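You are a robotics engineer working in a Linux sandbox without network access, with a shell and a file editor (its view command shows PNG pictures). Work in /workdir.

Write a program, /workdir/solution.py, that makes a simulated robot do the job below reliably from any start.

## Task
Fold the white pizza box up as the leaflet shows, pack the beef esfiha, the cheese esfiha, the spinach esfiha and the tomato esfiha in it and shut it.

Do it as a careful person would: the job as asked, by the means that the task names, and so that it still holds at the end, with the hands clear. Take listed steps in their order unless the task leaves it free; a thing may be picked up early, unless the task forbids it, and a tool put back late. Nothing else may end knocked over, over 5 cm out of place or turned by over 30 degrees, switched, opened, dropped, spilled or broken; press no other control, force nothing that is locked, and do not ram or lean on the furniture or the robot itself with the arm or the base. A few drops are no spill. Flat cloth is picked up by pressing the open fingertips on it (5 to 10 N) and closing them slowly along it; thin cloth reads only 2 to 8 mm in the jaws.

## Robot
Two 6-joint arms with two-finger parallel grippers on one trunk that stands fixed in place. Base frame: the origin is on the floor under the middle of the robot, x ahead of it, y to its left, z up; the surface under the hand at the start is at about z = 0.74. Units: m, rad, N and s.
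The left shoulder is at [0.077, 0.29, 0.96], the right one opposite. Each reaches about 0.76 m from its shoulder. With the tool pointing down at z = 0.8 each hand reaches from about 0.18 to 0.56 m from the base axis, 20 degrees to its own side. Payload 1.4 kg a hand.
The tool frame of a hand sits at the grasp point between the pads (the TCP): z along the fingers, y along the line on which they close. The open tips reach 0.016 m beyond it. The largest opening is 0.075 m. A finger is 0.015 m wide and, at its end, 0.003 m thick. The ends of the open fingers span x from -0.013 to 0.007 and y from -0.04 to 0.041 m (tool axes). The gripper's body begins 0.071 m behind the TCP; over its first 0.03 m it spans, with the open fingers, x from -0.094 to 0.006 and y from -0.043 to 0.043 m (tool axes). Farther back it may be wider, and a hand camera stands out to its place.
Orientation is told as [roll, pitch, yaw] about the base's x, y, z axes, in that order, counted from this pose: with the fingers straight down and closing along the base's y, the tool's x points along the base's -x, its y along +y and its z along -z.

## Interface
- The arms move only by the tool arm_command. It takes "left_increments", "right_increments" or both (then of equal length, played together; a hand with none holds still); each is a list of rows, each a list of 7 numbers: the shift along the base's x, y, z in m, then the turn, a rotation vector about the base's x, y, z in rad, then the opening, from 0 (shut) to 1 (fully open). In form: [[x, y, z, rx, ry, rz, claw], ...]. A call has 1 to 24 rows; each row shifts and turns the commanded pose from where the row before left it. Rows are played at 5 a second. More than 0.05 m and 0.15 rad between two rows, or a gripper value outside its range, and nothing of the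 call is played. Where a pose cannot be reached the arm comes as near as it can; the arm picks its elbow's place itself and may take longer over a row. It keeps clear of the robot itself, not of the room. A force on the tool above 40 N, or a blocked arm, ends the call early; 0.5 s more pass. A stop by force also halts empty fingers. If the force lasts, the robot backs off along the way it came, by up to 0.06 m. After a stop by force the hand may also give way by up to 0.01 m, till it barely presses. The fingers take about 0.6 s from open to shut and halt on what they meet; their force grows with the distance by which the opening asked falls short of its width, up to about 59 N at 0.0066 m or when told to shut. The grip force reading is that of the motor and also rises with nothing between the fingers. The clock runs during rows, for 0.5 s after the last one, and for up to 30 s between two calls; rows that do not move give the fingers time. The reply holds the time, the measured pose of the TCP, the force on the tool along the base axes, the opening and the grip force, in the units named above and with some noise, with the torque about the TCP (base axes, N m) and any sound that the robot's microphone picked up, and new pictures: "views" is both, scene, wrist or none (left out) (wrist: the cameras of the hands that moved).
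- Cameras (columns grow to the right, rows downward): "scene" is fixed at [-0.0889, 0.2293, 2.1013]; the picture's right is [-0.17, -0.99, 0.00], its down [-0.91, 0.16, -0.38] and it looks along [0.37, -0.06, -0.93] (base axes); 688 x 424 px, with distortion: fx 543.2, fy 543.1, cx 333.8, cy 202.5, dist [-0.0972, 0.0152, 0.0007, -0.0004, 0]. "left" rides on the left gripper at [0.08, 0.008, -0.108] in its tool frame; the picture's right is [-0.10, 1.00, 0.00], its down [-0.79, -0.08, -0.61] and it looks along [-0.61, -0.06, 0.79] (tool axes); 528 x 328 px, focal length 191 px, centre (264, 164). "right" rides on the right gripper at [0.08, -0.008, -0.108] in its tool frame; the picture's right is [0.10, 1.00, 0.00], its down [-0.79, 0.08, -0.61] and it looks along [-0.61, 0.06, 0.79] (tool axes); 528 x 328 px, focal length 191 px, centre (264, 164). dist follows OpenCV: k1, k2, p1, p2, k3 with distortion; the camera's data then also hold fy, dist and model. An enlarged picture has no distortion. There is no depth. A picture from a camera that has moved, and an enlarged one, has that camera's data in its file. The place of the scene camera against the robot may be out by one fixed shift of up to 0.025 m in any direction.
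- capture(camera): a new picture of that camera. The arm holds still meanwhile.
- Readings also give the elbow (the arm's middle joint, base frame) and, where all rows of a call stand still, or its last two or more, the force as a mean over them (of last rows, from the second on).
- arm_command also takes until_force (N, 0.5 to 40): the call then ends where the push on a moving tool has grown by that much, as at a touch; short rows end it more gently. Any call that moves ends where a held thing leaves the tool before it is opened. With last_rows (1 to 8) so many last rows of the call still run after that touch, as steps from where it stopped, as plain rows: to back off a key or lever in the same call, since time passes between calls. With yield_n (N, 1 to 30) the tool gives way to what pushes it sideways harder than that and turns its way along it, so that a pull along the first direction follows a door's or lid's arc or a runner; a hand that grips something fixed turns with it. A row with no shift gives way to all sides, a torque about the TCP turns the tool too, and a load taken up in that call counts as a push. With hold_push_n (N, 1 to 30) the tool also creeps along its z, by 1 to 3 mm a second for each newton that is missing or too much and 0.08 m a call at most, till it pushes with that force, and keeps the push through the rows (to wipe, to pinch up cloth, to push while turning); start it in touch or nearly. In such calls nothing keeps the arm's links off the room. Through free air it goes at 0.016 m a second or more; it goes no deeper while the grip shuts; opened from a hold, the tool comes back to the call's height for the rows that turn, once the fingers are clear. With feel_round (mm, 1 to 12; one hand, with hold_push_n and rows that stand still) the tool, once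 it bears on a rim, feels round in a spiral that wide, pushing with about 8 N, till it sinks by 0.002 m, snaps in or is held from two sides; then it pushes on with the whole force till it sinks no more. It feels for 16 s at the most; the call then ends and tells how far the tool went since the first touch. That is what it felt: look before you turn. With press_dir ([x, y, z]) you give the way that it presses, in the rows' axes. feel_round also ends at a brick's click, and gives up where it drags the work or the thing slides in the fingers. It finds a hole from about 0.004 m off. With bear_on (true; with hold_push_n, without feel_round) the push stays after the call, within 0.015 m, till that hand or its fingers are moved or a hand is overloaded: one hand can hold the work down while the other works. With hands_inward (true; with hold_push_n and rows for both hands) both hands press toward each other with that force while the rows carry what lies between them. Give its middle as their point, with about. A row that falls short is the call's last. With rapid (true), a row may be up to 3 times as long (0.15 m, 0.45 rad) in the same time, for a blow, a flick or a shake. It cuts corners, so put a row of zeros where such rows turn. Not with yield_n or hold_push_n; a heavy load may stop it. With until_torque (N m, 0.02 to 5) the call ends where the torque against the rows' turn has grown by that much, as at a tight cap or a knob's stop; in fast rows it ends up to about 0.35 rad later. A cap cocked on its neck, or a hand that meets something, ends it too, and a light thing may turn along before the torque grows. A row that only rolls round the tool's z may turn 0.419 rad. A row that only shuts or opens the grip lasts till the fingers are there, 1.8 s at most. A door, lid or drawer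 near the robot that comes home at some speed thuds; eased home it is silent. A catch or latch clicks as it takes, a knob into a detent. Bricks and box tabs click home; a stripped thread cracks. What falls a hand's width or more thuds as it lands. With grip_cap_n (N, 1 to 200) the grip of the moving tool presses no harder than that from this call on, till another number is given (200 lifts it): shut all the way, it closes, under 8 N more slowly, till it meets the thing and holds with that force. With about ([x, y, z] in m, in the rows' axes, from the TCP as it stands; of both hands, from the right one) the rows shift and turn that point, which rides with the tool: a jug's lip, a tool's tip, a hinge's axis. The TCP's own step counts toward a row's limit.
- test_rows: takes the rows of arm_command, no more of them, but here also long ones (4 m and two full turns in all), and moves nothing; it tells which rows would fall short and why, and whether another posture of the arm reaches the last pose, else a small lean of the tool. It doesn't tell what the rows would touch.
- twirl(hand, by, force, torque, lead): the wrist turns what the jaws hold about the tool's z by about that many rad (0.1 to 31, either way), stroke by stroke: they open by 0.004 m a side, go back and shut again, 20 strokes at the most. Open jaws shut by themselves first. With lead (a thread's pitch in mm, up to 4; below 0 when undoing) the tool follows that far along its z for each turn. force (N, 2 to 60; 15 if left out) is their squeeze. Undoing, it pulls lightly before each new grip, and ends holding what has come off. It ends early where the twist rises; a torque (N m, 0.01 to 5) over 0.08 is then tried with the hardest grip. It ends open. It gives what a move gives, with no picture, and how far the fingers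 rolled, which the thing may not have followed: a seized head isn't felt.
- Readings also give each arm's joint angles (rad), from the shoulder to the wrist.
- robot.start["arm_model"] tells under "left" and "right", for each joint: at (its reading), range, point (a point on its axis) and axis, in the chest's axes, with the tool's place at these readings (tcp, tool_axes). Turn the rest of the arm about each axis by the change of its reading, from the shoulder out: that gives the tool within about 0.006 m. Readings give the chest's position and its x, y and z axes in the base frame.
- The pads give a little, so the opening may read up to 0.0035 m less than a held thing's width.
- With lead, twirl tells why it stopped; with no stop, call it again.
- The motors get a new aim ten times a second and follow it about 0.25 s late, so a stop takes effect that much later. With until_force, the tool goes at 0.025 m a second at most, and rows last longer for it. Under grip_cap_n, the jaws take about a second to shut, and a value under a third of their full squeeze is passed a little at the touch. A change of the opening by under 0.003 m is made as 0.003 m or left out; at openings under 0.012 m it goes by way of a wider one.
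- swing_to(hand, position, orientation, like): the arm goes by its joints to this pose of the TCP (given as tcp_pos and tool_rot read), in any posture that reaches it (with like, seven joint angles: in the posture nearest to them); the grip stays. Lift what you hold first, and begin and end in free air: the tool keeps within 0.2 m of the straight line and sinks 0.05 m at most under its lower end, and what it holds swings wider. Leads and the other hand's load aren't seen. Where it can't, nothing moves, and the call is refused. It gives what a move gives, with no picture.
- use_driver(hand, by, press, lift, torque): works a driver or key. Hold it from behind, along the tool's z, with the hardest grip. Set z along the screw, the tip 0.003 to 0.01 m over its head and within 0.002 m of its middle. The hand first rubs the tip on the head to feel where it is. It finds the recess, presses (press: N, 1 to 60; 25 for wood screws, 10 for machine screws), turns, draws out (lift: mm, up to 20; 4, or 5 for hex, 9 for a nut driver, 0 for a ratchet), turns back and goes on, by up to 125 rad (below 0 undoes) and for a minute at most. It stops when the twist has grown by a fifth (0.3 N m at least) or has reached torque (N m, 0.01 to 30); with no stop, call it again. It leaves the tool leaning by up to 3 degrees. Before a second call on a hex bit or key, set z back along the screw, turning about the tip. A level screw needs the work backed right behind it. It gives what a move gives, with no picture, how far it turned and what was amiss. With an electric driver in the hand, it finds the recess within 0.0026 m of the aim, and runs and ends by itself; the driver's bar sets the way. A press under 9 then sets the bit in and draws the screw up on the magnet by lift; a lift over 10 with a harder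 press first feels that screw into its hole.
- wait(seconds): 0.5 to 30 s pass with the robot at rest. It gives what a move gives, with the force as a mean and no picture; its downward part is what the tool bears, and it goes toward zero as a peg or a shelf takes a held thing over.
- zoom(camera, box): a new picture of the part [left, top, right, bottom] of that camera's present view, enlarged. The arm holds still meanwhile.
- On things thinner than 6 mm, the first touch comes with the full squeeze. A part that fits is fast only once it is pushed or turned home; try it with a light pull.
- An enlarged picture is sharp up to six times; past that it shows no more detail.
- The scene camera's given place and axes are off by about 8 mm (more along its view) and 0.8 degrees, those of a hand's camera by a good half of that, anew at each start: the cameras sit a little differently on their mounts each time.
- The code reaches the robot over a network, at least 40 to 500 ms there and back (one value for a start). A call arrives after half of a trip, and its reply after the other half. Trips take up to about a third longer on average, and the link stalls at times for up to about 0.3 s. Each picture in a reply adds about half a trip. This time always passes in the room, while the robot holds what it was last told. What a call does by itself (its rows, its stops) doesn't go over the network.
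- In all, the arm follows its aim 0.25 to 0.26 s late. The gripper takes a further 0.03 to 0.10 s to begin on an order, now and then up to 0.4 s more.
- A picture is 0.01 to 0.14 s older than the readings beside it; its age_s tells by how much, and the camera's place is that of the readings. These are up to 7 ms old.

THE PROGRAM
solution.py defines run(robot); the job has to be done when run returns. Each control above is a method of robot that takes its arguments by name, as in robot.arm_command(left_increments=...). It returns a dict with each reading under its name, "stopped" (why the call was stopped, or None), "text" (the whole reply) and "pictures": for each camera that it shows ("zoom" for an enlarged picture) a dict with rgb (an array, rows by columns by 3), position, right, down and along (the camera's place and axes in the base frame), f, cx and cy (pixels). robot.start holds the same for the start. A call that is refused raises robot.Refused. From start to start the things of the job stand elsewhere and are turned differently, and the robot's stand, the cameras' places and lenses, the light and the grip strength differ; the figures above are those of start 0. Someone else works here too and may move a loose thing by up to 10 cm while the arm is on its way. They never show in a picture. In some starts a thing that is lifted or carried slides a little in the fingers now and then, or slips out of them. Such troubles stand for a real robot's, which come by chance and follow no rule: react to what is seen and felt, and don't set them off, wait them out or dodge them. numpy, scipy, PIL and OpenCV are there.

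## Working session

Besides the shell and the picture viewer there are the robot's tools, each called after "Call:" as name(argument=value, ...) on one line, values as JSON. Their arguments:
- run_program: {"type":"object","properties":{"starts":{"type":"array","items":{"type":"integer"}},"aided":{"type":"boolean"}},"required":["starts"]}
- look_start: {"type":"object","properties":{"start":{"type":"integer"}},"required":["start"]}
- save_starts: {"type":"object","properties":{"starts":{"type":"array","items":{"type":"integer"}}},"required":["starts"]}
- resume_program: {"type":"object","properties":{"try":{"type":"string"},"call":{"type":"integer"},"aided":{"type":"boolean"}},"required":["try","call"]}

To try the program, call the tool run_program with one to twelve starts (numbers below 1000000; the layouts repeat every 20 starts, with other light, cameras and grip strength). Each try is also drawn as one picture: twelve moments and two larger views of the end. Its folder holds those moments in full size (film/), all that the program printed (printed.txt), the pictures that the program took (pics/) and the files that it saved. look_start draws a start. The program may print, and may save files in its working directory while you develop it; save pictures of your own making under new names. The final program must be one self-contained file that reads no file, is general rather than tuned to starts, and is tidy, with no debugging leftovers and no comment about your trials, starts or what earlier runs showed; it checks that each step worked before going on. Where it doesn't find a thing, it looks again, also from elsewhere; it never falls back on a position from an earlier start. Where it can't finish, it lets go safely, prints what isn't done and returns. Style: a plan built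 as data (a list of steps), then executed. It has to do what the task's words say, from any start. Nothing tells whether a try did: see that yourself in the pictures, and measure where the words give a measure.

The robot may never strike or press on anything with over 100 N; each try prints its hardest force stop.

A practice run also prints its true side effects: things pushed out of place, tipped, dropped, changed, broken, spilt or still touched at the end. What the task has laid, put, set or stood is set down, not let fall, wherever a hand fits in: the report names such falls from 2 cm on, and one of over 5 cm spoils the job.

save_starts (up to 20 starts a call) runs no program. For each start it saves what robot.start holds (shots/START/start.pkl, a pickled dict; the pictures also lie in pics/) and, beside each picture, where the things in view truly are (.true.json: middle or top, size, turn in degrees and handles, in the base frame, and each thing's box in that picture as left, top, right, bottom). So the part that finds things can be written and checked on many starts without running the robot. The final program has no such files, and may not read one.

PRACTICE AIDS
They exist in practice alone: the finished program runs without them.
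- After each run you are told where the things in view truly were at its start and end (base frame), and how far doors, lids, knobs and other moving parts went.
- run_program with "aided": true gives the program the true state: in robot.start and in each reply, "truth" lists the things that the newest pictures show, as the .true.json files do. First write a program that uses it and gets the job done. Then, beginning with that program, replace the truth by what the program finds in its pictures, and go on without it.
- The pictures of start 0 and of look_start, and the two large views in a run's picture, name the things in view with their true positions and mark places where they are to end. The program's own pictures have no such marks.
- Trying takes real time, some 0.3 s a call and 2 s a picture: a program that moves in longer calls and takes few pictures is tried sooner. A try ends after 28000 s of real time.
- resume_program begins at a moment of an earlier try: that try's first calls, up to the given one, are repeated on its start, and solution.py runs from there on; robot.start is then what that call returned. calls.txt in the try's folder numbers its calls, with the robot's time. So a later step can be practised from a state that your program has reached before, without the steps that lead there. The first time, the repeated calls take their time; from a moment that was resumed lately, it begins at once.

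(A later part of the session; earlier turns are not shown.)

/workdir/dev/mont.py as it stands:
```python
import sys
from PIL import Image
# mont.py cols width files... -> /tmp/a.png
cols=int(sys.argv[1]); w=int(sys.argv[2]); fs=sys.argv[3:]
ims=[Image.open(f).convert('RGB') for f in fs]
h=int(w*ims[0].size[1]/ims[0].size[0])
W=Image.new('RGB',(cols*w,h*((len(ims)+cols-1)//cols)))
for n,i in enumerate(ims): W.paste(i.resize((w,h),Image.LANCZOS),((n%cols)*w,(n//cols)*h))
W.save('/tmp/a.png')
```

```bash
cd /workdir/dev; cat job.py
```

```text
from rig import *

CREASE = .34
FLAT = pose(p=UP * CARD / 2)
INSIDE = (-.055, -.025, 0, .025, .055)


def lowest_tip(R):
    """The corner of the fingertip that comes down first."""
    return TIP + np.clip(-R[..., 2, :1] * .05, -.006, .006) * vec(1, 0, 0)


def edgewise(heading, flip):
    """A hand that lies in the flat card's plane, pointing this way, with a finger on either face."""
    return spin(UP, heading) @ np.c_[(0, 1, 0), UP, (1, 0, 0)] @ spin(UP, 180 * flip)


def free_edge(name, states):
    """In each state, in the box's axes: the middle of a panel's free edge, the way out to it and the way in which it folds."""
    _, hinge, axis, outline = PANELS[name]
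    out = np.cross(UP, axis)
    T = np.array([panel_poses(FLAT, state)[name] for state in states])
    reach = ((outline - hinge[:2]) @ out[:2]).max() - (.003 if name == 'inner' else 0)
    return apply(T, hinge + out * reach), T[:, :3, :3] @ out, T[:, :3, 2]


class Grasp:
    """Ways to set a hand across a hinge of the flat card: a place along it, either way round, tilted across it and along it."""

    def __init__(self, name, along, flip, wedge, lean):
        self.name, self.along, self.flip, self.wedge, self.lean = name, *(np.asarray(a)[..., None] for a in (along, flip, wedge, lean))
        self.axis = PANELS[name][2]
        self.out = np.cross(UP, self.axis)

    def attitude(self, wedge, lean=None):
        return spin(self.axis, -wedge) @ spin(self.out, self.lean if lean is None else lean) @ np.c_[-self.axis, self.out, -UP] @ spin(UP, 180 * self.flip)

    def finger(self, outward):
        """The point of a fingertip that lies this far outward from the middle of the jaws."""
        return lowest_tip(self.attitude(self.wedge)) + ((1 - 2 * self.flip) * outward)[..., None] * vec(0, 1, 0)

    def pushing(self, states, depth, outward=WIDE / 2, wedge=None):
        """Poses in which a fingertip, so deep past the panel's edge, holds it in these states: the outer finger's pad, or the inner one's back."""
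        wedge = self.wedge if wedge is None else wedge
        edge, radial, normal = free_edge(self.name, states)
        angle = np.degrees(np.arctan2(radial[:, 2], radial @ self.out) + 1) % 360 - np.degrees(1)
        face = spin(self.axis, np.maximum(angle, 90 - wedge + 11 * (outward <= 0))) @ self.out
        tips = edge - normal * CARD / 2 - np.asarray(depth)[..., None] * face + self.along[..., None] * self.axis
        return placed(self.attitude(wedge), self.finger(outward), tips)

    def level(self):
        return Grasp(self.name, *(a[..., 0] for a in (self.along, self.flip, self.wedge, 0 * self.lean)))


class Hands(Rig):
    """What the hands can do with the card."""

    def holds(self, h, us, vs, cloud):
        """The ways in which a hand can press on the card, with their cost."""
        spots = grid(us, vs)
        at = apply(self.world.base, np.c_[spots, np.full(len(spots), CARD / 2)])
        to = at.mean(0) - self.world.chain[h].points[0]
        heading = np.degrees(np.arctan2(to[1], to[0]))
        g = grid(np.arange(-105, 106, 35), (0, 12, 24, 34, 42, 50), (-75, -50, -25, 0, 25, 50, 75))
        g = g[(g[:, 1] > 0) | (g[:, 2] == 0)]
        R = down(heading + g[:, 0], g[:, 1], heading + g[:, 2])
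        T = placed(R, lowest_tip(R), at[:, None]).reshape(-1, 4, 4)
        cost = ((g[:, 1] / 70) ** 2 + .1 * (((spots - spots.mean(0)) / (np.ptp(spots, axis=0) / 2)) ** 2).sum(1, keepdims=True)).ravel()
        S = self.stance(h, T, 0)
        cost += squeeze(S.reach, .015) + squeeze(S.body, .012)
        keep = np.argsort(cost)[:1500]
        S = self.stance(h, T[keep], 0)
        return S, cost[keep] + squeeze(S.gap_to_things(cloud), .012)

    def pair(self, h, paths, cost, grip, us, vs, states, push=NONE):
        """Picks one of a working hand's paths, and a pose for the other hand to hold the card down meanwhile, in line with the push."""
        S = self.stance(h, paths, grip)
        cost = cost + squeeze(S.reach.min(1), .012) + squeeze(S.body.min(1), .01)
        holds, hold_cost = self.holds(other(h), us, vs, self.cloud(*states))
        best = np.inf, 0, 0
        for i in np.argsort(cost)[:40]:
            if cost[i] + hold_cost.min() < best[0]:
                total = cost[i] + hold_cost + squeeze(holds.gap_to_arm(self.stance(h, paths[i], grip)), .02)
                total += np.cross(apply(holds.T, TIP) - apply(paths[i, 0], TIP), self.world.base[:3, :3] @ push)[:, 2] ** 2
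                best = min(best, (total.min(), i, total.argmin()))
        return best[0], best[1], holds.T[best[2]]

    def softness(self, h, T, point=TIP):
        """How far a point of the hand gives way upward for each newton: in the motors, and in the links beyond them."""
        ch = self.world.chain[h]
        lever = ch.jacobian(ch.solve(T)[0], apply(T, point))[2] ** 2
        return (lever / STIFFNESS).sum(), lever @ FLEX

    def feel(self, h, T, point, level=TABLE):
        """Lowers a point of the hand onto a level surface to learn how high the hand truly is."""
        give, flex = self.softness(h, T, point)
        T = moved(T, UP * (level + .003 - apply(T, point)[2]))
        for depth in np.arange(0, .014 + 14 * give, max(4 * give, .001)):
            self.go(h, T, force=-UP * depth / give)
            at = apply(self.world.tool(h), point)
            force = (at[2] - level - .003 + depth) / give
            if force > 4 and force + self.last[h + '_force'][2] > 12:
                self.trace('felt', h, point, vec(depth * 1000, force, (at[2] + force * flex - level) * 1000))
                self.world.touched(h, at, at[2] + force * flex - level)
                return
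        raise Trouble('the table is not where it was seen')

    def begin(self, h, T, grip, hold, force):
        """Brings a hand to where it starts its work, and has the other one press the card down."""
        self.travel(**{other(h): (moved(hold, UP * .015), 0), h: (T, grip)})
        self.hold(other(h), hold, force)
        self.see(h)

    def hold(self, h, T, force):
        self.feel(h, T, lowest_tip(T[:3, :3]), TABLE + CARD)
        self.play({h: [(T, None, -UP * force * share) for share in (.2, .4, .6, .8, .9, 1)]})

    def local(self, h):
        """The true pose of a tool in the box's axes."""
        return inv(self.in_world(np.eye(4))) @ self.tool(h)

    def let_go(self, h):
        T, push = self.goal[h], self.push[h]
        self.play({h: [(T, None, push * share) for share in (.6, .3, 0)] + [(moved(T, UP * .015), None, NONE)]})

    def work(self, h, poses, forces=NONE, grips=None, **kw):
        """Takes a hand through poses and forces given in the box's axes, while the holding hand leans against it."""
        poses = self.in_world(poses.reshape(-1, 4, 4))
        forces = np.broadcast_to(forces, (len(poses), np.shape(forces)[-1]))
        forces = (forces.reshape(-1, 3) @ self.world.base[:3, :3].T).reshape(forces.shape)
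        paths = {h: list(zip(poses, np.broadcast_to(grips, len(poses)), forces))}
        held = self.push[other(h)][2]
        if held < -1:
            paths[other(h)] = [(self.goal[other(h)], None, UP * held - f[:3] * (.6, .6, 0)) for f in forces]
        self.play(paths, **kw)

    def prise(self, h, grasp, states, push, lever):
        """Lifts a flat panel: one corner of a fingertip raises its cut edge a little by friction, and the other corner is rolled under it."""
        edge, radial, normal = free_edge(grasp.name, states)
        edge, side = edge - normal * CARD / 2 + grasp.along * grasp.axis, np.sign(grasp.lean)
        corner = TIP + (1 - 2 * grasp.flip) * vec(side[0] * .006, WIDE / 2, 0)
        lifts = np.maximum(CREASE / lever - push * radial[:, 2], 0)

        def poses(at, lean, yaw):
            return placed(spin(UP, side * yaw) @ grasp.attitude(grasp.wedge, side * lean), corner, at)

        def where():
            return apply(self.local(h), corner)
        outside, full = poses(edge[0] + grasp.out * .007, 0, 8)[0], abs(grasp.lean[0])
        self.work(h, moved(outside, UP * .008))
        self.feel(h, self.in_world(outside), corner + (1 - 2 * grasp.flip) * vec(0, .003, 0))
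        self.work(h, moved(outside, np.outer((0, 3, 7, 7, 7, 7, 7, 7), -grasp.out / 1000)), np.outer((0, 0, 0, .2, .4, .6, .8, 1), -grasp.out * push) - UP)
        self.trace('in', h, corner, '')
        legs = [(edge[0] + UP * z, [0], [8], lifts[0] * share) for z, share in ((.003, .2), (.0045, .3), (.005, .3))]
        legs += [(edge[0] + UP * .005, full * vec(.3, .65, 1, 1, 1), [8, 8, 8, 2, -4], lifts[0] * .3)]
        legs += [(at, [full], [-4], lift) for at, lift in zip(edge[1:], lifts[1:])]
        lag = 0
        for at, lean, yaw, lift in legs:
            self.work(h, poses(at + UP * lag, vec(*lean), vec(*yaw)), UP * lift - grasp.out * push)
            miss = where() - at
            self.trace('prise', h, corner, np.round(miss * 1000, 1))
            lag = np.clip(lag - .8 * miss[2], -.006, .015)
            if miss @ grasp.out < -.02:
                self.work(h, poses(at + UP * .03, full, 0))
                raise Trouble('the edge slipped off the finger')

    def trace(self, *a):
        pass


class Job(Hands):
    def fold_over(self, name, most, alongs, vs, hands):
        """Prises up a flat panel and takes it so far over that it springs back to upright."""
        W, lever = self.world, np.ptp(PANELS[name][3][:, 0])
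        g = grid(alongs, (0, 1), (5, 10, 15), (-15, 15))
        angles = np.linspace(12, most, 24)
        states = [{name: a} for a in angles]
        depth, grips = np.interp(angles, (12, 45), (.005, lever / 4)), np.interp(angles, (30, 90), (WIDE, .026))
        ways = Grasp(name, *g.T)
        paths = self.in_world(np.concatenate([ways.level().pushing([{}], 0), ways.pushing(states, depth, grips / 2)[:, [0, 5, 10, 15, 20, 23]]], 1))
        cost = .3 * (g[:, 0] / .1) ** 2 + ((g[:, 2] - 12) / 20) ** 2
        plans = [(*self.pair(h, paths, cost, .05, ways.out[0] * vec(-.005, .01, .025), vs, states[12::5], ways.out * 13), h) for h in hands]
        cost, i, hold, h = min(plans, key=lambda plan: plan[0])
        self.trace('plan', None, None, (h, [round(float(p[0]), 2) for p in plans], g[i] * (1000, 1, 1, 1), apply(inv(W.base) @ hold, TIP)[:2] * 1000))
        grasp = Grasp(name, *g[i])
        self.begin(h, moved(paths[i, 0], W.base[:3, :3] @ grasp.out * .008 + UP * .035), WIDE, hold, 26)
        self.prise(h, grasp, [{name: a} for a in (0, 11, 17, 24, 31, 37)], 13, lever)
        self.work(h, moved(self.local(h), np.outer((0, 0, 0, .012), grasp.out)), np.outer((.6, .3, 0, 0), -grasp.out * 13))
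        _, radial, normal = free_edge(name, states)
        poses = grasp.pushing(states, depth, grips / 2)
        forces = normal * np.interp(angles, (12, 30, 130, 150), (0, 7, 7, 11))[:, None] - radial * np.interp(angles, (12, 20, 60), (0, 4, 0))[:, None]
        self.work(h, moved(poses[0], grasp.out * .01 - UP * .002))
        self.work(h, poses, forces, grips)
        self.trace('over', h, grasp.finger(vec(grips[-1] / 2))[0], '')
        self.call('wait', seconds=1)
        self.work(h, poses[:8:-1], forces[:8:-1] * np.linspace(1, 0, len(poses) - 9)[:, None], grips[:8:-1])
        self.work(h, moved(poses[9], UP * .035))
        self.let_go(other(h))
        W.doubt(.002, .5, **{name: (most * .6 - 3, 6)}, **{k: (-15, 12) for k in FOLDS if PANELS[k][0] == name})
        self.see(h)

    def raise_side(self, name):
        self.fold_over(name, 150, (-.05, -.025, 0, .025, .05), (-.06, -.03, 0, .03, .06), HANDS)

    def crease_wing(self, name):
        self.fold_over(name, 160, np.sign(PANELS[name][1][0]) * vec(.025, .01, -.01), (.175, .19, .205, .22), ['left'])

    def slide(self, name, target):
        """Takes the box by a standing wall and slides it to a new place."""
        W = self.world
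        _, hinge, axis, _ = PANELS[name]
        g = grid((0, 1), (-.04, 0, .04), (-40, -20, 0, 20, 40))
        R = Grasp(name, *g.T[[1, 0]], 0 * g[:, 0], g[:, 2]).attitude(np.zeros((len(g), 1)))[:, 0]
        grasps = placed(R, TIP, hinge - np.cross(UP, axis) * .0035 * (name == 'front') + g[:, 1:2] * axis + UP * .024)
        shift = inv(W.base) @ target
        way = pose(rot(np.outer(np.linspace(0, 1, 5), rotvec(shift[:3, :3]))), np.outer(np.linspace(0, 1, 5), shift[:3, 3]))
        paths, best = self.in_world(way @ grasps[:, None]), (np.inf,)
        for h in HANDS:
            S = self.stance(h, np.concatenate([moved(paths[:, [0, -1]], UP * .05), paths], 1), .04)
            cost = (g[:, 2] / 60) ** 2 + (g[:, 1] / .1) ** 2 + squeeze(S.reach.min(1), .02) + squeeze(S.body.min(1), .02)
            best = min(best, (cost.min(), cost.argmin(), h))
        cost, i, h = best
        self.trace('plan', None, None, (cost, h, g[i]))
        self.travel(**{other(h): (PARK[other(h)], None), h: (moved(paths[i, 0], UP * .045), .04)})
        self.see(h)
        self.work(h, np.array([grasps[i]] * 2))
        self.work(h, np.array([grasps[i]] * 6), grips=0, grip_cap_n=25)
        self.trace('pinched', h, TIP, self.last[h + '_opening'] * 1000)
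        held = inv(self.tool(h)) @ W.base
        self.play({h: [(moved(T, UP * .003), None, NONE) for T in paths[i]] + [(paths[i, -1], None, NONE)]}, step=.012, turn=.06)
        now = self.tool(h) @ held
        W.base = box_pose(*now[:2, 3], np.arctan2(now[1, 0], now[0, 0]))
        self.play({h: [(paths[i, -1], .04, NONE)] * 3 + [(moved(paths[i, -1], UP * .05), None, NONE)]}, grip_cap_n=200)
        W.doubt(.004, 2)
        self.see(h)

    def twist(self, name, tip, heading, leans, firsts, lasts, us, vs, ends={}):
        """Pinches a panel and twists it about its hinge, while the folds that carry it go to their ends."""
        W, (parent, hinge, axis, _) = self.world, PANELS[name]

        def poses(ways, shares, ends=ends):
            flip, lean, first, last = ways.T
            carrier = np.array([panel_poses(FLAT, {**W.angles, **{k: W.angles[k] + (a - W.angles[k]) * t for k, a in ends.items()}})[parent] for t in shares])
            turn = turn_about(hinge, axis, np.radians(first[:, None] + np.outer(last - first, shares)))
            return carrier @ turn @ placed(edgewise(heading + lean, flip), TIP, vec(*tip, 0))[:, None]
        g, shares = grid((0, 1), leans, firsts, lasts), np.linspace(0, 1, 7)
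        paths = self.in_world(poses(g, shares))
        paths = np.concatenate([paths[:, [0, 4]] @ pose(p=-UP * .05), paths], 1)
        cost = (g[:, 1] / 50) ** 2 + ((g[:, 2] - firsts[0]) / 40) ** 2 + (lasts[0] - g[:, 3]) / 20
        cost += squeeze(self.stance('left', self.in_world(poses(g, shares, {})), .003).gap_to_things(self.cloud(leave=[name]), .045).min(1), .003)
        plans = [(*self.pair(h, paths, cost, .003, us, vs, [{name: lasts[0]}]), h) for h in HANDS]
        cost, i, hold, h = min(plans, key=lambda plan: plan[0])
        self.trace('plan', None, None, (h, [round(float(p[0]), 2) for p in plans], g[i], apply(inv(W.base) @ hold, TIP)[:2] * 1000))
        path = poses(g[i:i + 1], np.linspace(0, 1, 15))[0]
        swing = apply(panel_poses(FLAT, W.angles)[name], vec(*tip, 0)) - apply(path[0], TIP)
        over, grip = moved(path[0], swing / 2), .034 + np.linalg.norm(swing)
        self.begin(h, self.in_world(over @ pose(p=-UP * .05)), grip, hold, 18)
        self.work(h, np.array([over, path[0], path[0], path[0]]), grips=(grip, .012, 0, 0))
        self.trace('pinched', h, TIP, self.last[h + '_opening'] * 1000)
        self.work(h, path)
        self.trace('twisted', h, TIP, '')
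        self.call('wait', seconds=2)
        self.work(h, path[:7:-1])
        self.work(h, path[8], grips=.025)
        self.work(h, path[8] @ pose(p=-UP * .05))
        self.let_go(other(h))
        W.doubt(.003, .7, **{name: (g[i, 3] * .56, 10), **{k: (None, 4) for k in lineage(parent)}})
        self.see(h)

    def fold_ear(self, name):
        s, end = np.sign(PANELS[name][1][:2])
        self.twist(name, (s * .118, end * .128), 90 + s * 90, (-24, -12, 0, 12, 24), (-10, 5, 20), (146, 135), (-.06, 0, .06), (-.175, -.125, -.06, 0, .06))

    def crease_flap(self):
        self.twist('flap', (0, .343), -90, (-45, -30, -15, 0, 15, 30, 45), (0,), (125, 115), INSIDE, INSIDE, {'back': 15})

    def raise_lid(self):
        """Prises up the end of the lid and takes it up until the back wall stands."""
        W, h = self.world, 'left'
        # back, lid, flap, tilt of the hand (degrees), depth (mm), push on the face and toward the box (N)
        rise = vec((1, .5, 0, 25, 4, .5, 5), (1.5, 1, 0, 42, 7, .5, 4), (3, 2.5, 0, 42, 18, 1, 3), (8, 7, 1, 42, 22, 1.5, 0), (20, 10, 1, 42, 22, 1.5, 0),
                   (35, 9, 1, 42, 22, 1.5, 0), (50, 9, 1, 40, 22, 1.5, 0), (65, 9, 1, 38, 22, 1.5, 0), (80, 9, 1, 35, 22, 1.5, 0), (90, 15, 2, 35, 22, 2, 0),
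                   (90, 30, 2, 35, 22, 2, 0))
        states = [dict(zip(('back', 'lid', 'flap'), row)) for row in rise]
        g = grid((-.04, 0, .04), (0, 1), (5, 10, 15), (-15, 15))
        ways = Grasp('flap', *g.T)
        paths = self.in_world(np.concatenate([ways.level().pushing([{}], 0), ways.pushing(states, rise[:, 4] / 1000, wedge=rise[:, 3])], 1))
        cost, i, hold = self.pair(h, paths, .3 * (g[:, 0] / .1) ** 2 + ((g[:, 2] - 12) / 20) ** 2, WIDE, INSIDE, INSIDE, states[-3:], ways.out * 6)
        self.trace('plan', None, None, (cost, g[i] * (1000, 1, 1, 1), apply(inv(W.base) @ hold, TIP)[:2] * 1000))
        grasp = Grasp('flap', *g[i])
        self.begin(h, moved(paths[i, 0], W.base[:3, :3] @ grasp.out * .008 + UP * .035), WIDE, hold, 22)
        self.prise(h, grasp, [{}], 8, .27)
        poses = grasp.pushing(states, rise[:, 4] / 1000, wedge=rise[:, 3])
        forces = free_edge('flap', states)[2] * rise[:, 5:6] - np.outer(rise[:, 6], grasp.out)
        for k in range(len(poses)):
            self.work(h, poses[k], forces[k])
            self.trace('rise', h, TIP, np.round((self.local(h) - poses[k])[1:3, 3] * 1000))
        self.work(h, np.r_[poses[:4:-1], moved(poses[5], vec((0, .03, 0), (0, .09, .04)))])
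        self.let_go(other(h))
        W.doubt(.002, .5, back=(44, 5), lid=(9, 6), flap=(0, 3))
        self.see(h)

    def roll_front(self):
        """Raises the front wall and rolls its end over the ears with one finger, then pinches the double wall till its tabs take."""
        W, h = self.world, 'right'
        # front, top, inner, tilt of the hand (degrees), depth or opening (mm), push on the face and toward the box (N)
        rise = vec((3, 2, 1, 25, 4, 1, 7), (4, 3, 2, 42, 7, 1, 6), (8, 6, 5, 42, 18, 1.5, 5), (14, 8, 7, 42, 20, 3.5, 1), (25, 8, 7, 42, 20, 3.5, 0),
                   (40, 7, 6, 40, 20, 3, 0), (55, 5, 5, 35, 20, 3, 0), (70, 5, 5, 28, 20, 3, 0), (90, 6, 6, 20, 18, 4, 0))
        roll = vec((40, 0, 0, 30, 52, 0, 0), (65, 3, 3, 30, 52, 2, 0), (90, 6, 6, 28, 52, 4, 0), (91, 20, 10, 26, 52, 7, 0), (91, 40, 8, 24, 54, 6, 0),
                   (91, 60, 8, 22, 56, 6, 0), (91, 80, 8, 20, 56, 6, 0), (90, 90, 15, 16, 52, 7, 0), (90, 90, 30, 10, 44, 7, 0), (90, 90, 45, 4, 36, 6, 0),
                   (90, 90, 60, 0, 27, 4, 0), (90, 90, 75, 0, 18, 2, 0), (90, 90, 90, 0, 10, 0, 0))

        def states(table):
            return [dict(zip(('front', 'top', 'inner'), row)) for row in table]

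        def forces(table):
            return free_edge('inner', states(table))[2] * table[:, 5:6] + np.outer(table[:, 6], (0, 1, 0))

        def rising(grasp):
            return grasp.pushing(states(rise), rise[:, 4] / 1000, wedge=rise[:, 3])

        def rolling(flip, lean):
            return Grasp('inner', 0 * flip, flip, 0 * flip, lean).pushing(states(roll), .012, -roll[:, 4] / 2000 - .002 * (roll[:, 3] > 12), roll[:, 3])
        g = grid((-.02, 0, .02), (0, 1), (5, 10, 15), (-15, 15), (-20, -10, 0, 10, 20))
        ways = Grasp('inner', *g.T[:4])
        paths = self.in_world(np.concatenate([ways.level().pushing([{}], 0), rising(ways)[:, [1, 5, 8]], rolling(g[:, 1], g[:, 4])[:, ::2]], 1))
        cost = .3 * (g[:, 0] / .1) ** 2 + ((g[:, 2] - 12) / 20) ** 2 + (g[:, 4] / 40) ** 2
        cost, i, hold = self.pair(h, paths, cost, .05, (-.05, -.025, 0, .025, .05), (0, .02, .04, .06), states(roll)[2::4], ways.out * 10)
        self.trace('plan', None, None, (cost, g[i] * (1000, 1, 1, 1, 1), apply(inv(W.base) @ hold, TIP)[:2] * 1000))
        grasp = Grasp('inner', *g[i, :4])
        self.begin(h, moved(paths[i, 0], W.base[:3, :3] @ grasp.out * .008 + UP * .035), WIDE, hold, 26)
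        self.prise(h, grasp, [{}], 10, .1)
        poses = rising(grasp)
        for k in range(len(poses)):
            self.work(h, poses[k], forces(rise)[k])
            self.trace('rise', h, TIP, np.round((self.local(h) - poses[k])[1:3, 3] * 1000))
        self.work(h, np.r_[poses[:4:-1], moved(poses[5], vec((0, -.02, 0), (0, -.09, 0)))])
        poses = rolling(g[i, 1], g[i, 4])
        self.work(h, moved(poses[0], grasp.out * .05), grips=roll[0, 4] / 1000)
        for k in range(len(poses)):
            self.work(h, poses[k], forces(roll)[k], roll[k, 4] / 1000)
            self.trace('roll', h, TIP, (np.round((self.local(h) - poses[k])[1:3, 3] * 1000), self.last[h + '_opening'], self.last[h + '_finger_force']))
        self.heard.clear()
        self.work(h, np.array([poses[-1]] * 6), grips=0)
        for cap in (40, 24, 17, 13, 10, 8):
            self.work(h, np.array([poses[-1]] * 3), -UP * (10 if cap > 30 else 20), grip_cap_n=cap)
            self.trace('down', h, TIP, (cap, self.last[h + '_opening'] * 1000, self.last[h + '_finger_force']))
        self.work(h, poses[-1])
        self.work(h, poses[-1], grips=.03, grip_cap_n=200)
        self.work(h, moved(poses[-1], UP * .06))
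        self.let_go(other(h))
        W.doubt(.002, .5, front=(90, 5), top=(90, 5), inner=(90, 5), fearN=(90, 2), fearF=(90, 2), sideN=(90, 2), sideF=(90, 2))
        self.see(h)

    def see(self, *cameras):
        return self.look(*cameras)
```

```bash
cd /workdir/dev; cat kin.py model.py world.py
```

```text
from functools import lru_cache

import cv2
import numpy as np
from scipy.spatial import ConvexHull, cKDTree
from scipy.spatial.transform import Rotation

DEG = np.pi / 180
UP = np.array([0., 0., 1.])
DOWN = np.diag([-1., 1., -1.])
JOINTS = [0, 1, 3, 4, 5, 6]


def vec(*a):
    return np.array(a, float)


def unit(v):
    return np.asarray(v, float) / np.linalg.norm(v)


def dot(a, b):
    return (a * b).sum(-1)


def grid(*axes):
    """All combinations of the values, one a row."""
    return np.stack(np.meshgrid(*axes, indexing='ij'), -1).reshape(-1, len(axes)).astype(float)


def rot(turn):
    turn = np.array(turn, float)
    return Rotation.from_rotvec(turn.reshape(-1, 3)).as_matrix().reshape(turn.shape[:-1] + (3, 3))


def spin(axis, degrees):
    return rot(np.multiply.outer(np.radians(degrees), axis))


def rotvec(R):
    return Rotation.from_matrix(R).as_rotvec()


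def pose(R=np.eye(3), p=(0, 0, 0)):
    T = np.zeros(np.broadcast_shapes(R.shape[:-2], np.shape(p)[:-1]) + (4, 4))
    T[..., :3, :3], T[..., :3, 3], T[..., 3, 3] = R, p, 1
    return T


def inv(T):
    return np.linalg.inv(T)


def apply(T, pts):
    pts = np.asarray(pts, float)
    return pts @ np.swapaxes(T[..., :3, :3], -1, -2) + (T[..., :3, 3] if pts.ndim == 1 else T[..., None, :3, 3])


def turn_about(point, axis, angle):
    R = rot(np.multiply.outer(angle, axis))
    return pose(R, point - R @ point)


def moved(T, by):
    return pose(T[..., :3, :3], T[..., :3, 3] + by)


def placed(R, point, at):
    """The tool pose that puts a point of the hand at a place."""
    return pose(R, at - (R @ np.asarray(point)[..., None])[..., 0])


def down(yaw=0., tilt=0., toward=0.):
    """Fingers down, turned by yaw, then leant so that they point toward a compass direction (degrees)."""
    return spin(UP, toward) @ spin((0, -1, 0), tilt) @ spin(UP, np.subtract(yaw, toward)) @ DOWN


def read_pose(reply, hand):
    return pose(Rotation.from_euler('xyz', reply[hand + '_tool_rot']).as_matrix() @ DOWN, reply[hand + '_tcp_pos'])


class Chain:
    """Kinematics of one arm, from the robot's own model: a turret, three parallel joints, a side joint and a roll."""

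    def __init__(self, start, hand):
        model = start['arm_model'][hand]
        self.at, self.range = np.array(model['at'])[JOINTS], np.array(model['range'])[JOINTS]
        self.points = np.array(model['point'])[JOINTS] + start['chest position']
        self.axes = np.array([unit(model['axis'][j]) for j in JOINTS])
        u, _, vt = np.linalg.svd(np.array(model['tool_axes']).T)
        self.tool = pose(u @ vt, np.array(model['tcp']) + start['chest position'])
        self.upright = self.frames(vec(0, 0, 0, 0, np.pi / 2, 0))
        self.stack = np.array([apply(f, p) for f, p in zip(self.upright, self.points)])
        self.stack[4, 0], self.stack[5] = self.stack[5, 0], (self.upright[5] @ self.tool)[:3, 3]

    def frames(self, q):
        T, out = np.eye(4), []
        for j in range(6):
            T = T @ turn_about(self.points[j], self.axes[j], q[..., j] - self.at[j])
            out.append(T)
        return out

    def forward(self, q):
        return self.frames(q)[5] @ self.tool

    def jacobian(self, q, point):
        """How a point that rides on the hand shifts, and how the hand turns, with each joint."""
        F = self.frames(q)
        axes = np.array([f[:3, :3] @ a for f, a in zip(F, self.axes)])
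        points = np.array([apply(f, p) for f, p in zip(F, self.points)])
        return np.vstack([np.cross(axes, point - points).T, axes.T])

    def solve(self, T):
        """The joint angles for tool poses, and the reach that is to spare."""
        out, upper, fore, wrist, hand = np.diff(self.stack, axis=0)
        x, y, z, p = np.moveaxis(T[..., :3, :], -1, 0)
        to = p - hand[2] * z - hand[0] * x - self.stack[0]
        heading = np.arctan2(to[..., 1], to[..., 0])
        ahead = np.stack([np.cos(heading), np.sin(heading), 0 * heading], -1)
        side, pitch = np.cross(UP, ahead), np.arctan2(dot(z, ahead), z[..., 2])
        a, b = dot(to, ahead) - out[0] - wrist[2] * np.sin(pitch), to[..., 2] - out[2] - wrist[2] * np.cos(pitch)
        l1, l2 = upper[2], np.linalg.norm(fore)
        bend = np.arccos(np.clip((a * a + b * b - l1 * l1 - l2 * l2) / (2 * l1 * l2), -1, 1))
        lean = np.arctan2(a, b) - np.arctan2(l2 * np.sin(bend), l1 + l2 * np.cos(bend))
        elbow = bend + np.arctan2(-fore[0], fore[2])
        pin = ahead * np.cos(pitch)[..., None] - UP * np.sin(pitch)[..., None]
        sense = np.sign(self.axes[0][2])
        q = [sense * heading, lean, elbow, (pitch - lean - elbow + np.pi) % (2 * np.pi) - np.pi,
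             np.arccos(np.clip(sense * dot(z, side), -1, 1)), sense * np.arctan2(-dot(pin, y), dot(pin, x))]
        return np.stack(q, -1), l1 + l2 - np.hypot(a, b)
from kin import *

TABLE = 0.74
CARD = 0.003


def _panels():
    """The die-cut in mm: name -> (parent, hinge point, hinge axis, outline). u across, v toward the lid."""
    def both(half):
        return half + [(-u, v) for u, v in half[::-1]]
    P = {
        'base': (None, (0, 0), (1, 0), both([(91.5, -96.6), (91.5, 96.6)])),
        'front': ('base', (0, -96.6), (-1, 0), both([(91.6, -144.5), (91.6, -96.6)])),
        'top': ('front', (0, -144.5), (-1, 0), both([(88.5, -151.4), (88.5, -144.5)])),
        'inner': ('top', (0, -151.4), (-1, 0), both([(33, -197), (35, -200), (65.5, -200), (67.5, -197), (85.8, -197), (88.5, -151.4)])),
        'back': ('base', (0, 96.6), (1, 0), both([(90.4, 96.6), (90.4, 144.7)])),
        'lid': ('back', (0, 144.7), (1, 0), both([(87, 144.7), (87, 327.5)])),
        'flap': ('lid', (0, 327.5), (1, 0), both([(82, 327.5), (70.6, 366.7)])),
    }
    for s, tag in ((-1, 'N'), (1, 'F')):
        def side(pts):
            return [(s * u, v) for u, v in pts][::s]
        P['side' + tag] = ('base', (s * 91.5, 0), (0, -s), side([(91.5, -93.3), (139.2, -93.3), (139.2, 93.3), (91.5, 93.3)]))
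        P['fear' + tag] = ('side' + tag, (s * 116, -93.2), (-1, 0), side([(94.3, -152.8), (127, -152.8), (137.3, -133), (137.3, -93.2), (94.3, -93.2)]))
        P['bear' + tag] = ('side' + tag, (s * 116, 93.2), (1, 0), side([(94.3, 93.2), (137.3, 93.2), (137.3, 128.4), (127.2, 148.4), (94.3, 148.4)]))
        P['wing' + tag] = ('lid', (s * 87, 236), (0, -s), side([(87, 150.8), (94.5, 152.2), (103, 157.8), (110.7, 166.9), (119, 179.3), (126.6, 194), (126.6, 304.5), (87, 320)]))
    return {k: (p, vec(*h, 0) / 1000, vec(*a, 0), np.array(o, float) / 1000) for k, (p, h, a, o) in P.items()}


PANELS = _panels()
FOLDS = [k for k in PANELS if k != 'base']


def panel_poses(base, angles):
    """Pose of each panel's middle plane (flat coordinates -> world); angles in degrees."""
    out = {'base': base}
    for name in FOLDS:
        parent, point, axis, _ = PANELS[name]
        out[name] = out[parent] @ turn_about(point, axis, np.radians(angles.get(name, 0)))
    return out


def box_pose(x, y, yaw):
    return pose(rot([0, 0, yaw]), [x, y, TABLE + CARD / 2])


def hand_shapes(opening):
    """Convex parts of a hand, in tool coordinates."""
    cuts = [grid((-.006, .007), (0, .002), (.016,)), grid((-.036, .007), (0, .008), (-.014,)),
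            np.r_[grid((-.075, .008), (0,), (-.05,)), grid((-.075, -.004), (.035,), (-.055,))], grid((-.094, .008), (0, .035), (-.068,))]
    fingers = [(np.r_[a, b] + [0, opening / 2, 0]) * [1, s, 1] for a, b in zip(cuts, cuts[1:]) for s in (-1, 1)]
    return fingers + [grid((-.094, .008), (-.052, .052), (-.062, -.085)), grid((-.09, -.012), (-.033, .033), (-.085, -.18)),
                      grid((-.02, .08), (-.012, .012), (-.125, -.135)), grid((.065, .11), (-.022, .022), (-.095, -.14))]
from vis import *

HANDS = ('left', 'right')
ARM = {'left': 0, 'right': 30}
SCENE, BOX, FOLD, STATES = 60, 66, 72, 72 + len(FOLDS)
PLAY = vec(.25, .12, .15, .3, .35, .3) * DEG
APEX = vec(.005, .001, .0155)


class World:
    """A Kalman filter over the arms' errors, the cameras' mounts, the box's pose and its folds."""

    def __init__(self, start):
        self.chain = {h: Chain(start, h) for h in HANDS}
        self.mount = {h: inv(read_pose(start, h)) @ View(start['pictures'][h]).given for h in HANDS}
        self.q = {h: self.chain[h].at.copy() for h in HANDS}
        self.seen_at = dict(self.q)
        self.opening = {h: .075 for h in HANDS}
        self.read = {h: read_pose(start, h) for h in HANDS}
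        self.x = np.zeros(STATES)
        arm = np.r_[vec(1.3, 1.5, 1.5, 3, 1.5, 3) * DEG, vec(1, 1, 1, 1, 1, .7) * DEG, vec(0, .08, .15, 1, 2, 0) * DEG, PLAY, [.003] * 3, [.4 * DEG] * 3]
        self.P = np.diag(np.r_[arm, arm, [.015] * 3, [.8 * DEG] * 3, np.zeros(STATES - BOX)] ** 2)
        for h in HANDS:
            self.x[ARM[h] + 12:ARM[h] + 18] = vec(0, .1, .1, .4, -.5, 0) * DEG
            s, along = slice(ARM[h] + 24, ARM[h] + 27), self.mount[h][:3, 2]
            self.P[s, s] += np.outer(along, along) * .006 ** 2
        along = start['pictures']['scene']['along']
        self.P[SCENE:SCENE + 3, SCENE:SCENE + 3] += np.outer(along, along) * .015 ** 2
        self.base = box_pose(.4, .15, 0)
        self.angles = dict.fromkeys(FOLDS, 0.)

    def note(self, reply):
        for h in HANDS:
            self.q[h] = np.array(reply[h + '_joint angles'])[JOINTS]
            self.opening[h], self.read[h] = reply[h + '_opening'], read_pose(reply, h)

    def _terms(self, h, q):
        """How the joints' true angles depend on the state: offset, slope, sag under gravity, play."""
        ch = self.chain[h]
        F = ch.frames(q)
        P = [apply(f, p) for f, p in zip(F, ch.points)]
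        masses = [(1.3, (P[1] + P[2]) / 2), (.9, (P[2] + P[3]) / 2), (.45, (P[3] + P[4]) / 2), (.4, P[5]), (.7, apply(F[5] @ ch.tool, [-.04, 0, -.1]))]
        load = [np.cross(sum(9.81 * m * (c - P[j]) for m, c in masses[max(j - 1, 0):]), F[j][..., :3, :3] @ ch.axes[j])[..., 2] for j in range(6)]
        return np.stack([np.ones_like(q), q - vec(.5, .7, 1.3, .9, 1.57, 0), np.stack(load, -1), np.ones_like(q)], -2)

    def joint_error(self, h, q):
        return (self._terms(h, q) * self.x[ARM[h]:ARM[h] + 24].reshape(4, 6)).sum(-2)

    def true_of(self, h, T, q):
        """Where the tool truly is when it reads T at the joint angles q."""
        ch = self.chain[h]
        return ch.forward(q + self.joint_error(h, q)) @ inv(ch.forward(q)) @ T

    def tool(self, h):
        return self.true_of(h, self.read[h], self.q[h])

    def command_for(self, h, true):
        """The joint readings at which the joints truly stand at these angles."""
        return true - self.joint_error(h, true - self.joint_error(h, true))

    def camera_mount(self, h):
        return nudged(self.mount[h], self.x[ARM[h] + 24:ARM[h] + 30])

    def view(self, camera, pic):
        """A view, placed as well as is known, and the Jacobian of its pose."""
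        v, A = View(pic), np.zeros((6, STATES))
        if camera == 'scene':
            v.T = nudged(v.given, self.x[SCENE:BOX])
            A[:, SCENE:BOX] = np.eye(6)
        else:
            q, i = self.q[camera], ARM[camera]
            keep = np.exp(-np.abs(q - self.seen_at[camera]) / .6 - .05)
            self.seen_at[camera] = q
            s = slice(i + 18, i + 24)
            self.x[s] *= keep
            self.P[s] *= keep[:, None]
            self.P[:, s] *= keep
            self.P[s, s] += np.diag(PLAY ** 2 * (1 - keep ** 2))
            tool = self.true_of(camera, v.given @ inv(self.mount[camera]), q)
            v.T = tool @ self.camera_mount(camera)
            J = self.chain[camera].jacobian(q + self.joint_error(camera, q), v.T[:3, 3])
            A[:, i:i + 24] = np.tile(J, 4) * self._terms(camera, q).ravel()
            A[:, i + 24:i + 30] = np.kron(np.eye(2), tool[:3, :3])
        v.A, v.camera = A, camera
        self._hide_arms(v)
        return v

    def _hide_arms(self, v):
        mask = np.zeros(v.hidden.shape, 'u1')
        for h in HANDS:
            tool, ch = self.tool(h), self.chain[h]
            parts = [apply(tool, s) for s in hand_shapes(self.opening[h])]
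            if h == v.camera:
                parts = parts[:-2]
            else:
                P = [apply(f, p) for f, p in zip(ch.frames(self.q[h] + self.joint_error(h, self.q[h])), ch.points)]
                ball = grid(*[(-.036, .036)] * 3)
                parts += [np.r_[a + ball, b + ball] for a, b in zip(P, P[1:] + [apply(tool, [-.045, 0, -.15])])]
            for part in parts:
                px, depth = v.project(part)
                if (depth > .02).sum() > 2:
                    hull = cv2.convexHull(np.int32(np.clip(px[depth > .02], -5000, 5000)))
                    cv2.fillConvexPoly(mask, hull, 1)
                    cv2.polylines(mask, [hull], True, 1, int(np.clip(.007 * v.f / depth.max(), 3, 40)))
        v.hidden = mask > 0

    def doubt(self, shift=0., turn=0., **folds):
        """Allows for the box having moved (m, degrees); folds: name=(angle, spread), in degrees."""
        self.P[[BOX, BOX + 1, BOX + 5], [BOX, BOX + 1, BOX + 5]] += vec(shift, shift, turn * DEG) ** 2
        for name, (angle, spread) in folds.items():
            i = FOLD + FOLDS.index(name)
            self.angles[name], self.P[i], self.P[:, i] = self.angles[name] if angle is None else angle, 0, 0
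            self.P[i, i] = (spread * DEG) ** 2

    def fit(self, views, tries=0):
        w, U = np.linalg.eigh(self.P)
        L = U * np.sqrt(np.maximum(w, 0))
        A = np.vstack([v.A for v in views] + [np.eye(STATES)[BOX:]])
        noise = np.eye(len(A), 6 * len(views)) * np.tile([.0003] * 3 + [.08 * DEG] * 3, len(views))
        fit = Fit(views, self.base, self.angles, np.hstack([A @ L, noise]))
        fit.gain = L @ fit.basis[:, :STATES].T
        return fit.search(tries) if tries else fit.refine()

    def accept(self, fit):
        self.x[:BOX] += (fit.gain @ fit.z)[:BOX]
        self.P = self.P - fit.gain @ (np.eye(len(fit.z)) - fit.cov) @ fit.gain.T
        self.base, self.angles = fit.base, fit.angles

    def correct(self, d, H, K):
        self.x[:BOX] += d[:BOX]
        self.base, self.P = nudged(self.base, d[BOX:]), self.P - K @ H @ self.P

    def touched(self, h, point, too_high):
        """Learns from a point of a hand, in the base frame, that was believed higher than it is."""
        q, H = self.q[h], np.zeros((1, STATES))
        H[0, ARM[h]:ARM[h] + 24] = np.tile(self.chain[h].jacobian(q + self.joint_error(h, q), point)[2], 4) * self._terms(h, q).ravel()
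        K = self.P @ H.T / (H @ self.P @ H.T + .0005 ** 2)
        self.correct(-K[:, 0] * too_high, H, K)

    def see_tips(self, h, pic):
        """Places the hand's camera against the open fingertips, seen before a bright ground."""
        v = View(pic, self.camera_mount(h))
        tips = (APEX + [0, self.opening[h] / 2, 0]) * vec((1, -1, 1), (1, 1, 1))
        seen = []
        for px in v.project(tips)[0]:
            x0, y0 = np.maximum(np.int32(px - 50), 0)
            patch = v.gray[y0:y0 + 100, x0:x0 + 100]
            dark, light = np.percentile(patch, [2, 70])
            _, label = cv2.connectedComponents(np.uint8(patch < dark + .3 * (light - dark)))
            finger = label == label[-1, patch[-1].argmin()]
            top = np.flatnonzero(finger.any(1))[0]
            if top < 2 or light < 1.4 * dark:
                return False
            seen += [x0 + np.nonzero(finger[top:top + 4])[1].mean(), y0 + top - .8]

        def shown(d):
            v.T = nudged(self.camera_mount(h), d)
            return v.project(tips)[0].ravel()
        s, d, H = slice(ARM[h] + 24, ARM[h] + 30), np.zeros(STATES), np.zeros((4, STATES))
        for _ in range(3):
            H[:, s] = np.array([(shown(d[s] + e) - shown(d[s])) / 1e-4 for e in np.eye(6) * 1e-4]).T
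            K = self.P @ H.T @ np.linalg.inv(H @ self.P @ H.T + np.eye(4) * .7 ** 2)
            d = K @ (seen - shown(d[s]) + H @ d)
        self.tip_miss = seen - shown(d[s])
        if np.abs(self.tip_miss).max() > 3:
            return False
        self.correct(d, H, K)
        return True
```

```bash
cd /workdir/dev; cat devrig.py devlib.py e18.py dry.py; python3 mont.py 3 1584 ../runs/053_start17/v[0-4].png
```

```text
from devlib import *
from job import *
import pickle, os, time
np.set_printoptions(linewidth=200, suppress=True, precision=1)
class DevRig(Job):
    def __init__(self, robot, resume=None):
        self.log=[]; self.n=0; self.n_img=0; self.quiet=False
        if resume:
            d=pickle.load(open(resume,'rb'))
            class Fake: start=d['start']
            Job.__init__(self,Fake); self.robot=robot; self.start=d['start']
            for k,v in d['world'].items(): setattr(self.world,k,v)
            for k,v in d['rig'].items(): setattr(self,k,v)
            self.grip={h:min(g,WIDE) for h,g in self.grip.items()}
            if 'left_tcp_pos' in robot.start: self.last=robot.start; self.world.note(robot.start)
        else:
            Job.__init__(self,robot); self.start=robot.start
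    def mark(self,name):
        w={k:v for k,v in vars(self.world).items() if k not in('chain',)}
        r={k:v for k,v in vars(self).items() if k not in('robot','world','log','start','n_img')}
        pickle.dump(dict(start=self.start,world=w,rig=r),open(f'state_{self.n}.pkl','wb')); print(f'== {name} @call {self.n}')
    def call(self,name,**kw):
        before=dict(x=self.world.x.copy(),P=self.world.P.astype('f4'),base=self.world.base.copy(),angles=dict(self.world.angles),seen_at=dict(self.world.seen_at)) if name in('capture','zoom') else None
        r=Job.call(self,name,**kw); self.n+=1
        self.log.append((self.n,name,{k:v for k,v in kw.items() if 'incr' not in k},{k:v for k,v in r.items() if k!='pictures'},before,r.get('pictures'),{h:a.copy() for h,a in self.aim.items()}))
        self.reply=r
        if r.get('stopped'): print('STOP',self.n,r['stopped'][:90])
        for line in r['text'].split('\n'):
            if any(w in line.lower() for w in('sound','click','thud','heard','out of reach')): print('HEARD',self.n,line.replace('hand out of reach, approached as far as the arm can','')[:150])
        if 'out of reach' in r['text']:
            self.short=getattr(self,'short',0)+1
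            if self.short>2: self.save(); raise SystemExit
        return r
    def look(self,*cameras,**kw):
        T0={h:self.world.tool(h) for h in HANDS}
        f=Job.look(self,*cameras,**kw)
        cv2.imwrite(f'fit_{self.n:03d}.jpg',np.hstack([cv2.resize(draw(v,f.base,f.angles),(528,328)) for v in f.views])[...,::-1])
        if not self.quiet: print('look',self.n,'%.2f'%f.share,*[str((self.world.tool(h)-T0[h])[:3,3]*1000) for h in cameras if h in HANDS],{k:round(a) for k,a in f.angles.items() if abs(a)>2})
        return f
    def tip(self,h,point=TIP):
        B=true_box(self.reply); B=self.world.base if B is None else B
        return (apply(inv(B)@self.tool(h),point)+[0,0,CARD/2])*1000
    def say(self,tag,*hands):
        B=true_box(self.reply); T=things(self.reply).get('white pizza box',{})
        s='' if B is None else 'box%s t%s'%(np.r_[(B-self.world.base)[:2,3]*1000,np.degrees(rotvec(B[:3,:3]@self.world.base[:3,:3].T)[2])],T.get('tilt'))
        print(self.n,tag,*['%s%s F%s'%(h[0],self.tip(h),np.round(self.last.get(h+'_mean force',self.last[h+'_force']))) for h in hands],s,{k:round(a) for k,a in true_angles(self.reply).items() if abs(a)>1})
    def angs(self):
        old=getattr(self,'_angs',{}); new=true_angles(self.reply); ch={k:a for k,a in new.items() if abs(a-old.get(k,0))>1}
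        self._angs={**old,**ch}; return ' '.join('%s=%d'%(k,round(a)) for k,a in ch.items())
    def trace(self,tag,h,point,extra):
        if tag in getattr(self,'mute',()): return
        if h is None: print(tag,extra); return
        B=true_box(self.reply); 
        print(self.n,tag,h[0],self.tip(h,point),'F',np.round(self.world.base[:3,:3].T@self.last[h+'_force']),extra,self.angs(),'' if B is None else (B-self.world.base)[:2,3]*1000)
    def see(self,*cameras):
        q=self.quiet; self.quiet=True; f=Job.see(self,*cameras); self.quiet=q
        B=true_box(self.reply); W=self.world
        print(self.n,'see',cameras[0][0],'%.2f'%f.share,'' if B is None else np.r_[(W.base-B)[:3,3]*1000,np.degrees(rotvec(W.base[:3,:3]@B[:3,:3].T)[2])],' '.join('%s=%d(%+d)'%(k,round(a),round(W.angles[k]-a)) for k,a in true_angles(self.reply).items() if abs(a-getattr(self,'_angs',{}).get(k,0))>1 or abs(W.angles[k]-a)>2)); self.angs()
        if getattr(self,'cheat',True): sync(self)
        return f
    def steps(self,*steps):
        try:
            for name,*args in steps:
                print('##',name,*[a for a in args if isinstance(a,str)]); getattr(self,name)(*args); self.mark(name)
        finally: self.save()
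    def save(self):
        pickle.dump(self.log,open('log.pkl','wb'))
def calibrate(A):
    W=A.world; W.base=true_box(A.start)
    park={'left':pose(down(30),[0.25,0.5,.95]),'right':pose(down(0),[0.3,-0.3,.95])}
    A.go('right',park['right'])
    for h,ps in (('left',[(0,.08,.14,down(-30)),(0,.05,.04,down(0)),(-.02,0,.1,down(60)),(0,0,.08,down(-80))]),('right',[(0,-.08,.14,down(70,20,70)),(0,-.06,.04,down(70,20,70)),(0,-.12,.08,down(10,10,70))])):
        for i,p in enumerate(ps):
            A.go(h,A.at(*p),WIDE); A.look(h,tries=2)
            if i==1:
                ok=W.see_tips(h,A.call('zoom',camera=h,box=[170,110,358,227])['pictures']['zoom']); print('tips',ok,W.tip_miss,W.x[ARM[h]+24:ARM[h]+27]*1000)
        A.go(h,pose(A.goal[h][:3,:3],A.goal[h][:3,3]+[0,0,.08])); A.go(h,park[h])

def sync(A):
    B=true_box(A.reply)
    if B is not None: A.world.base=B
    A.world.angles.update(true_angles(A.reply))

def resumed(robot,run,n):
    import glob
    A=DevRig(robot,resume=glob.glob(f'/workdir/runs/{run:03d}_*/state_{n}.pkl')[0]); A.reply=robot.start; sync(A); A.angs(); return A

def peek(A,h,p,half=25):
    v=View(A.call('capture',camera=h)['pictures'][h]); v.T=A.world.tool(h)@A.world.camera_mount(h)
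    x,y=v.project(apply(A.in_world(np.eye(4)),np.array([p])))[0][0]
    return A.call('zoom',camera=h,box=[int(x-half*1.6),int(y-half),int(x+half*1.6),int(y+half)])['pictures']['zoom']
from world import *
TN={'left side':'sideN','right side':'sideF','left front ear':'fearN','right front ear':'fearF','left back ear':'bearN','right back ear':'bearF','front wall':'front','wall top':'top','inner wall':'inner','back wall':'back','lid':'lid','left lid wing':'wingN','right lid wing':'wingF','lid flap':'flap'}
def things(r):
    t=r.get('truth') or []
    return {x['name']:x for x in (t['things'] if isinstance(t,dict) else t)}
def true_angles(r):
    return {TN.get(k[16:],k[16:]):x['now'] for k,x in things(r).items() if 'now' in x}
def true_box(r):
    T=things(r)
    if 'white pizza box' not in T: return None
    b=T['white pizza box']; src=[[0,0]]; dst=[b['centre'][:2]]
    for k,p in (('left side',(-.0915,0)),('right side',(.0915,0)),('front wall',(0,-.0966)),('back wall',(0,.0966))):
        if 'white pizza box '+k in T: src.append(p); dst.append(T['white pizza box '+k]['pivot'][:2])
    src=np.array(src,float); dst=np.array(dst); yaw=np.radians(b['yaw'])
    if len(src)>2:
        a=src-src.mean(0); c=dst-dst.mean(0)
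        yaw=np.arctan2((a[:,0]*c[:,1]-a[:,1]*c[:,0]).sum(),(a*c).sum())
    t=dst.mean(0)-rot([0,0,yaw])[:2,:2]@src.mean(0)
    return box_pose(t[0],t[1],yaw)
def draw(fit_or_view, base=None, angles=None, found=None):
    v=fit_or_view; im=v.rgb.copy()
    im[v.hidden]=im[v.hidden]//2+np.uint8([0,0,60])
    rim=rim_in_view(v,base,angles)
    if len(rim['px']):
        off,clear=edge_offsets(v,rim,2)
        for p,o,c in zip(rim['px'],off,clear):
            cv2.circle(im,tuple(np.int32(np.round(p))),1,(0,220,0) if c>.3 and abs(o)<1.2 else (255,0,0),-1)
    return im
def sheet(ims,cols,path='/tmp/a.png',w=None):
    h,w0=ims[0].shape[:2]; w=w or w0; h=h*w//w0
    ims=[cv2.resize(i,(w,h),interpolation=cv2.INTER_AREA) for i in ims]
    while len(ims)%cols: ims.append(0*ims[0])
    cv2.imwrite(path,np.vstack([np.hstack(ims[i:i+cols]) for i in range(0,len(ims),cols)])[...,::-1])
def run(robot):
    A=resumed(robot,51,233); A.mute=('felt',)
    A.steps(('crease_wing','wingF'),('crease_wing','wingN'))
from devrig import *
class Fake:
    def __init__(s,n): s.start=pickle.load(open(f'/workdir/shots/{n}/start.pkl','rb'))
class Dry(DevRig):
    """No robot: the arms do just what they are told."""
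    def call(s,name,**kw):
        s.n+=1; s.rows=getattr(s,'rows',[]); s.rows.append((s.n,name,kw,{h:s.aim[h].copy() for h in HANDS}))
        for h in HANDS: s.world.q[h]=s.world.chain[h].solve(s.aim[h])[0]; s.world.read[h]=s.aim[h].copy()
        s.reply={}; return {'stopped':None,'text':''}
    def feel(s,*a): pass
    def prise(s,*a): pass
    def see(s,*a): pass
    def mark(s,*a): pass
    def save(s): pass
    def trace(s,tag,h,p,extra):
        if h is None: print(tag,extra)
```

View /tmp/a.png

```text
read_image /tmp/a.png failed: ret.returncode=1, ret.stderr=b'convert: the picture is 4752x1968 pixels; each side may be at most 4096\n'
```

```bash
cd /workdir/dev; python3 mont.py 3 528 ../runs/053_start17/v[0-4].png
```

```text
(no output)
```

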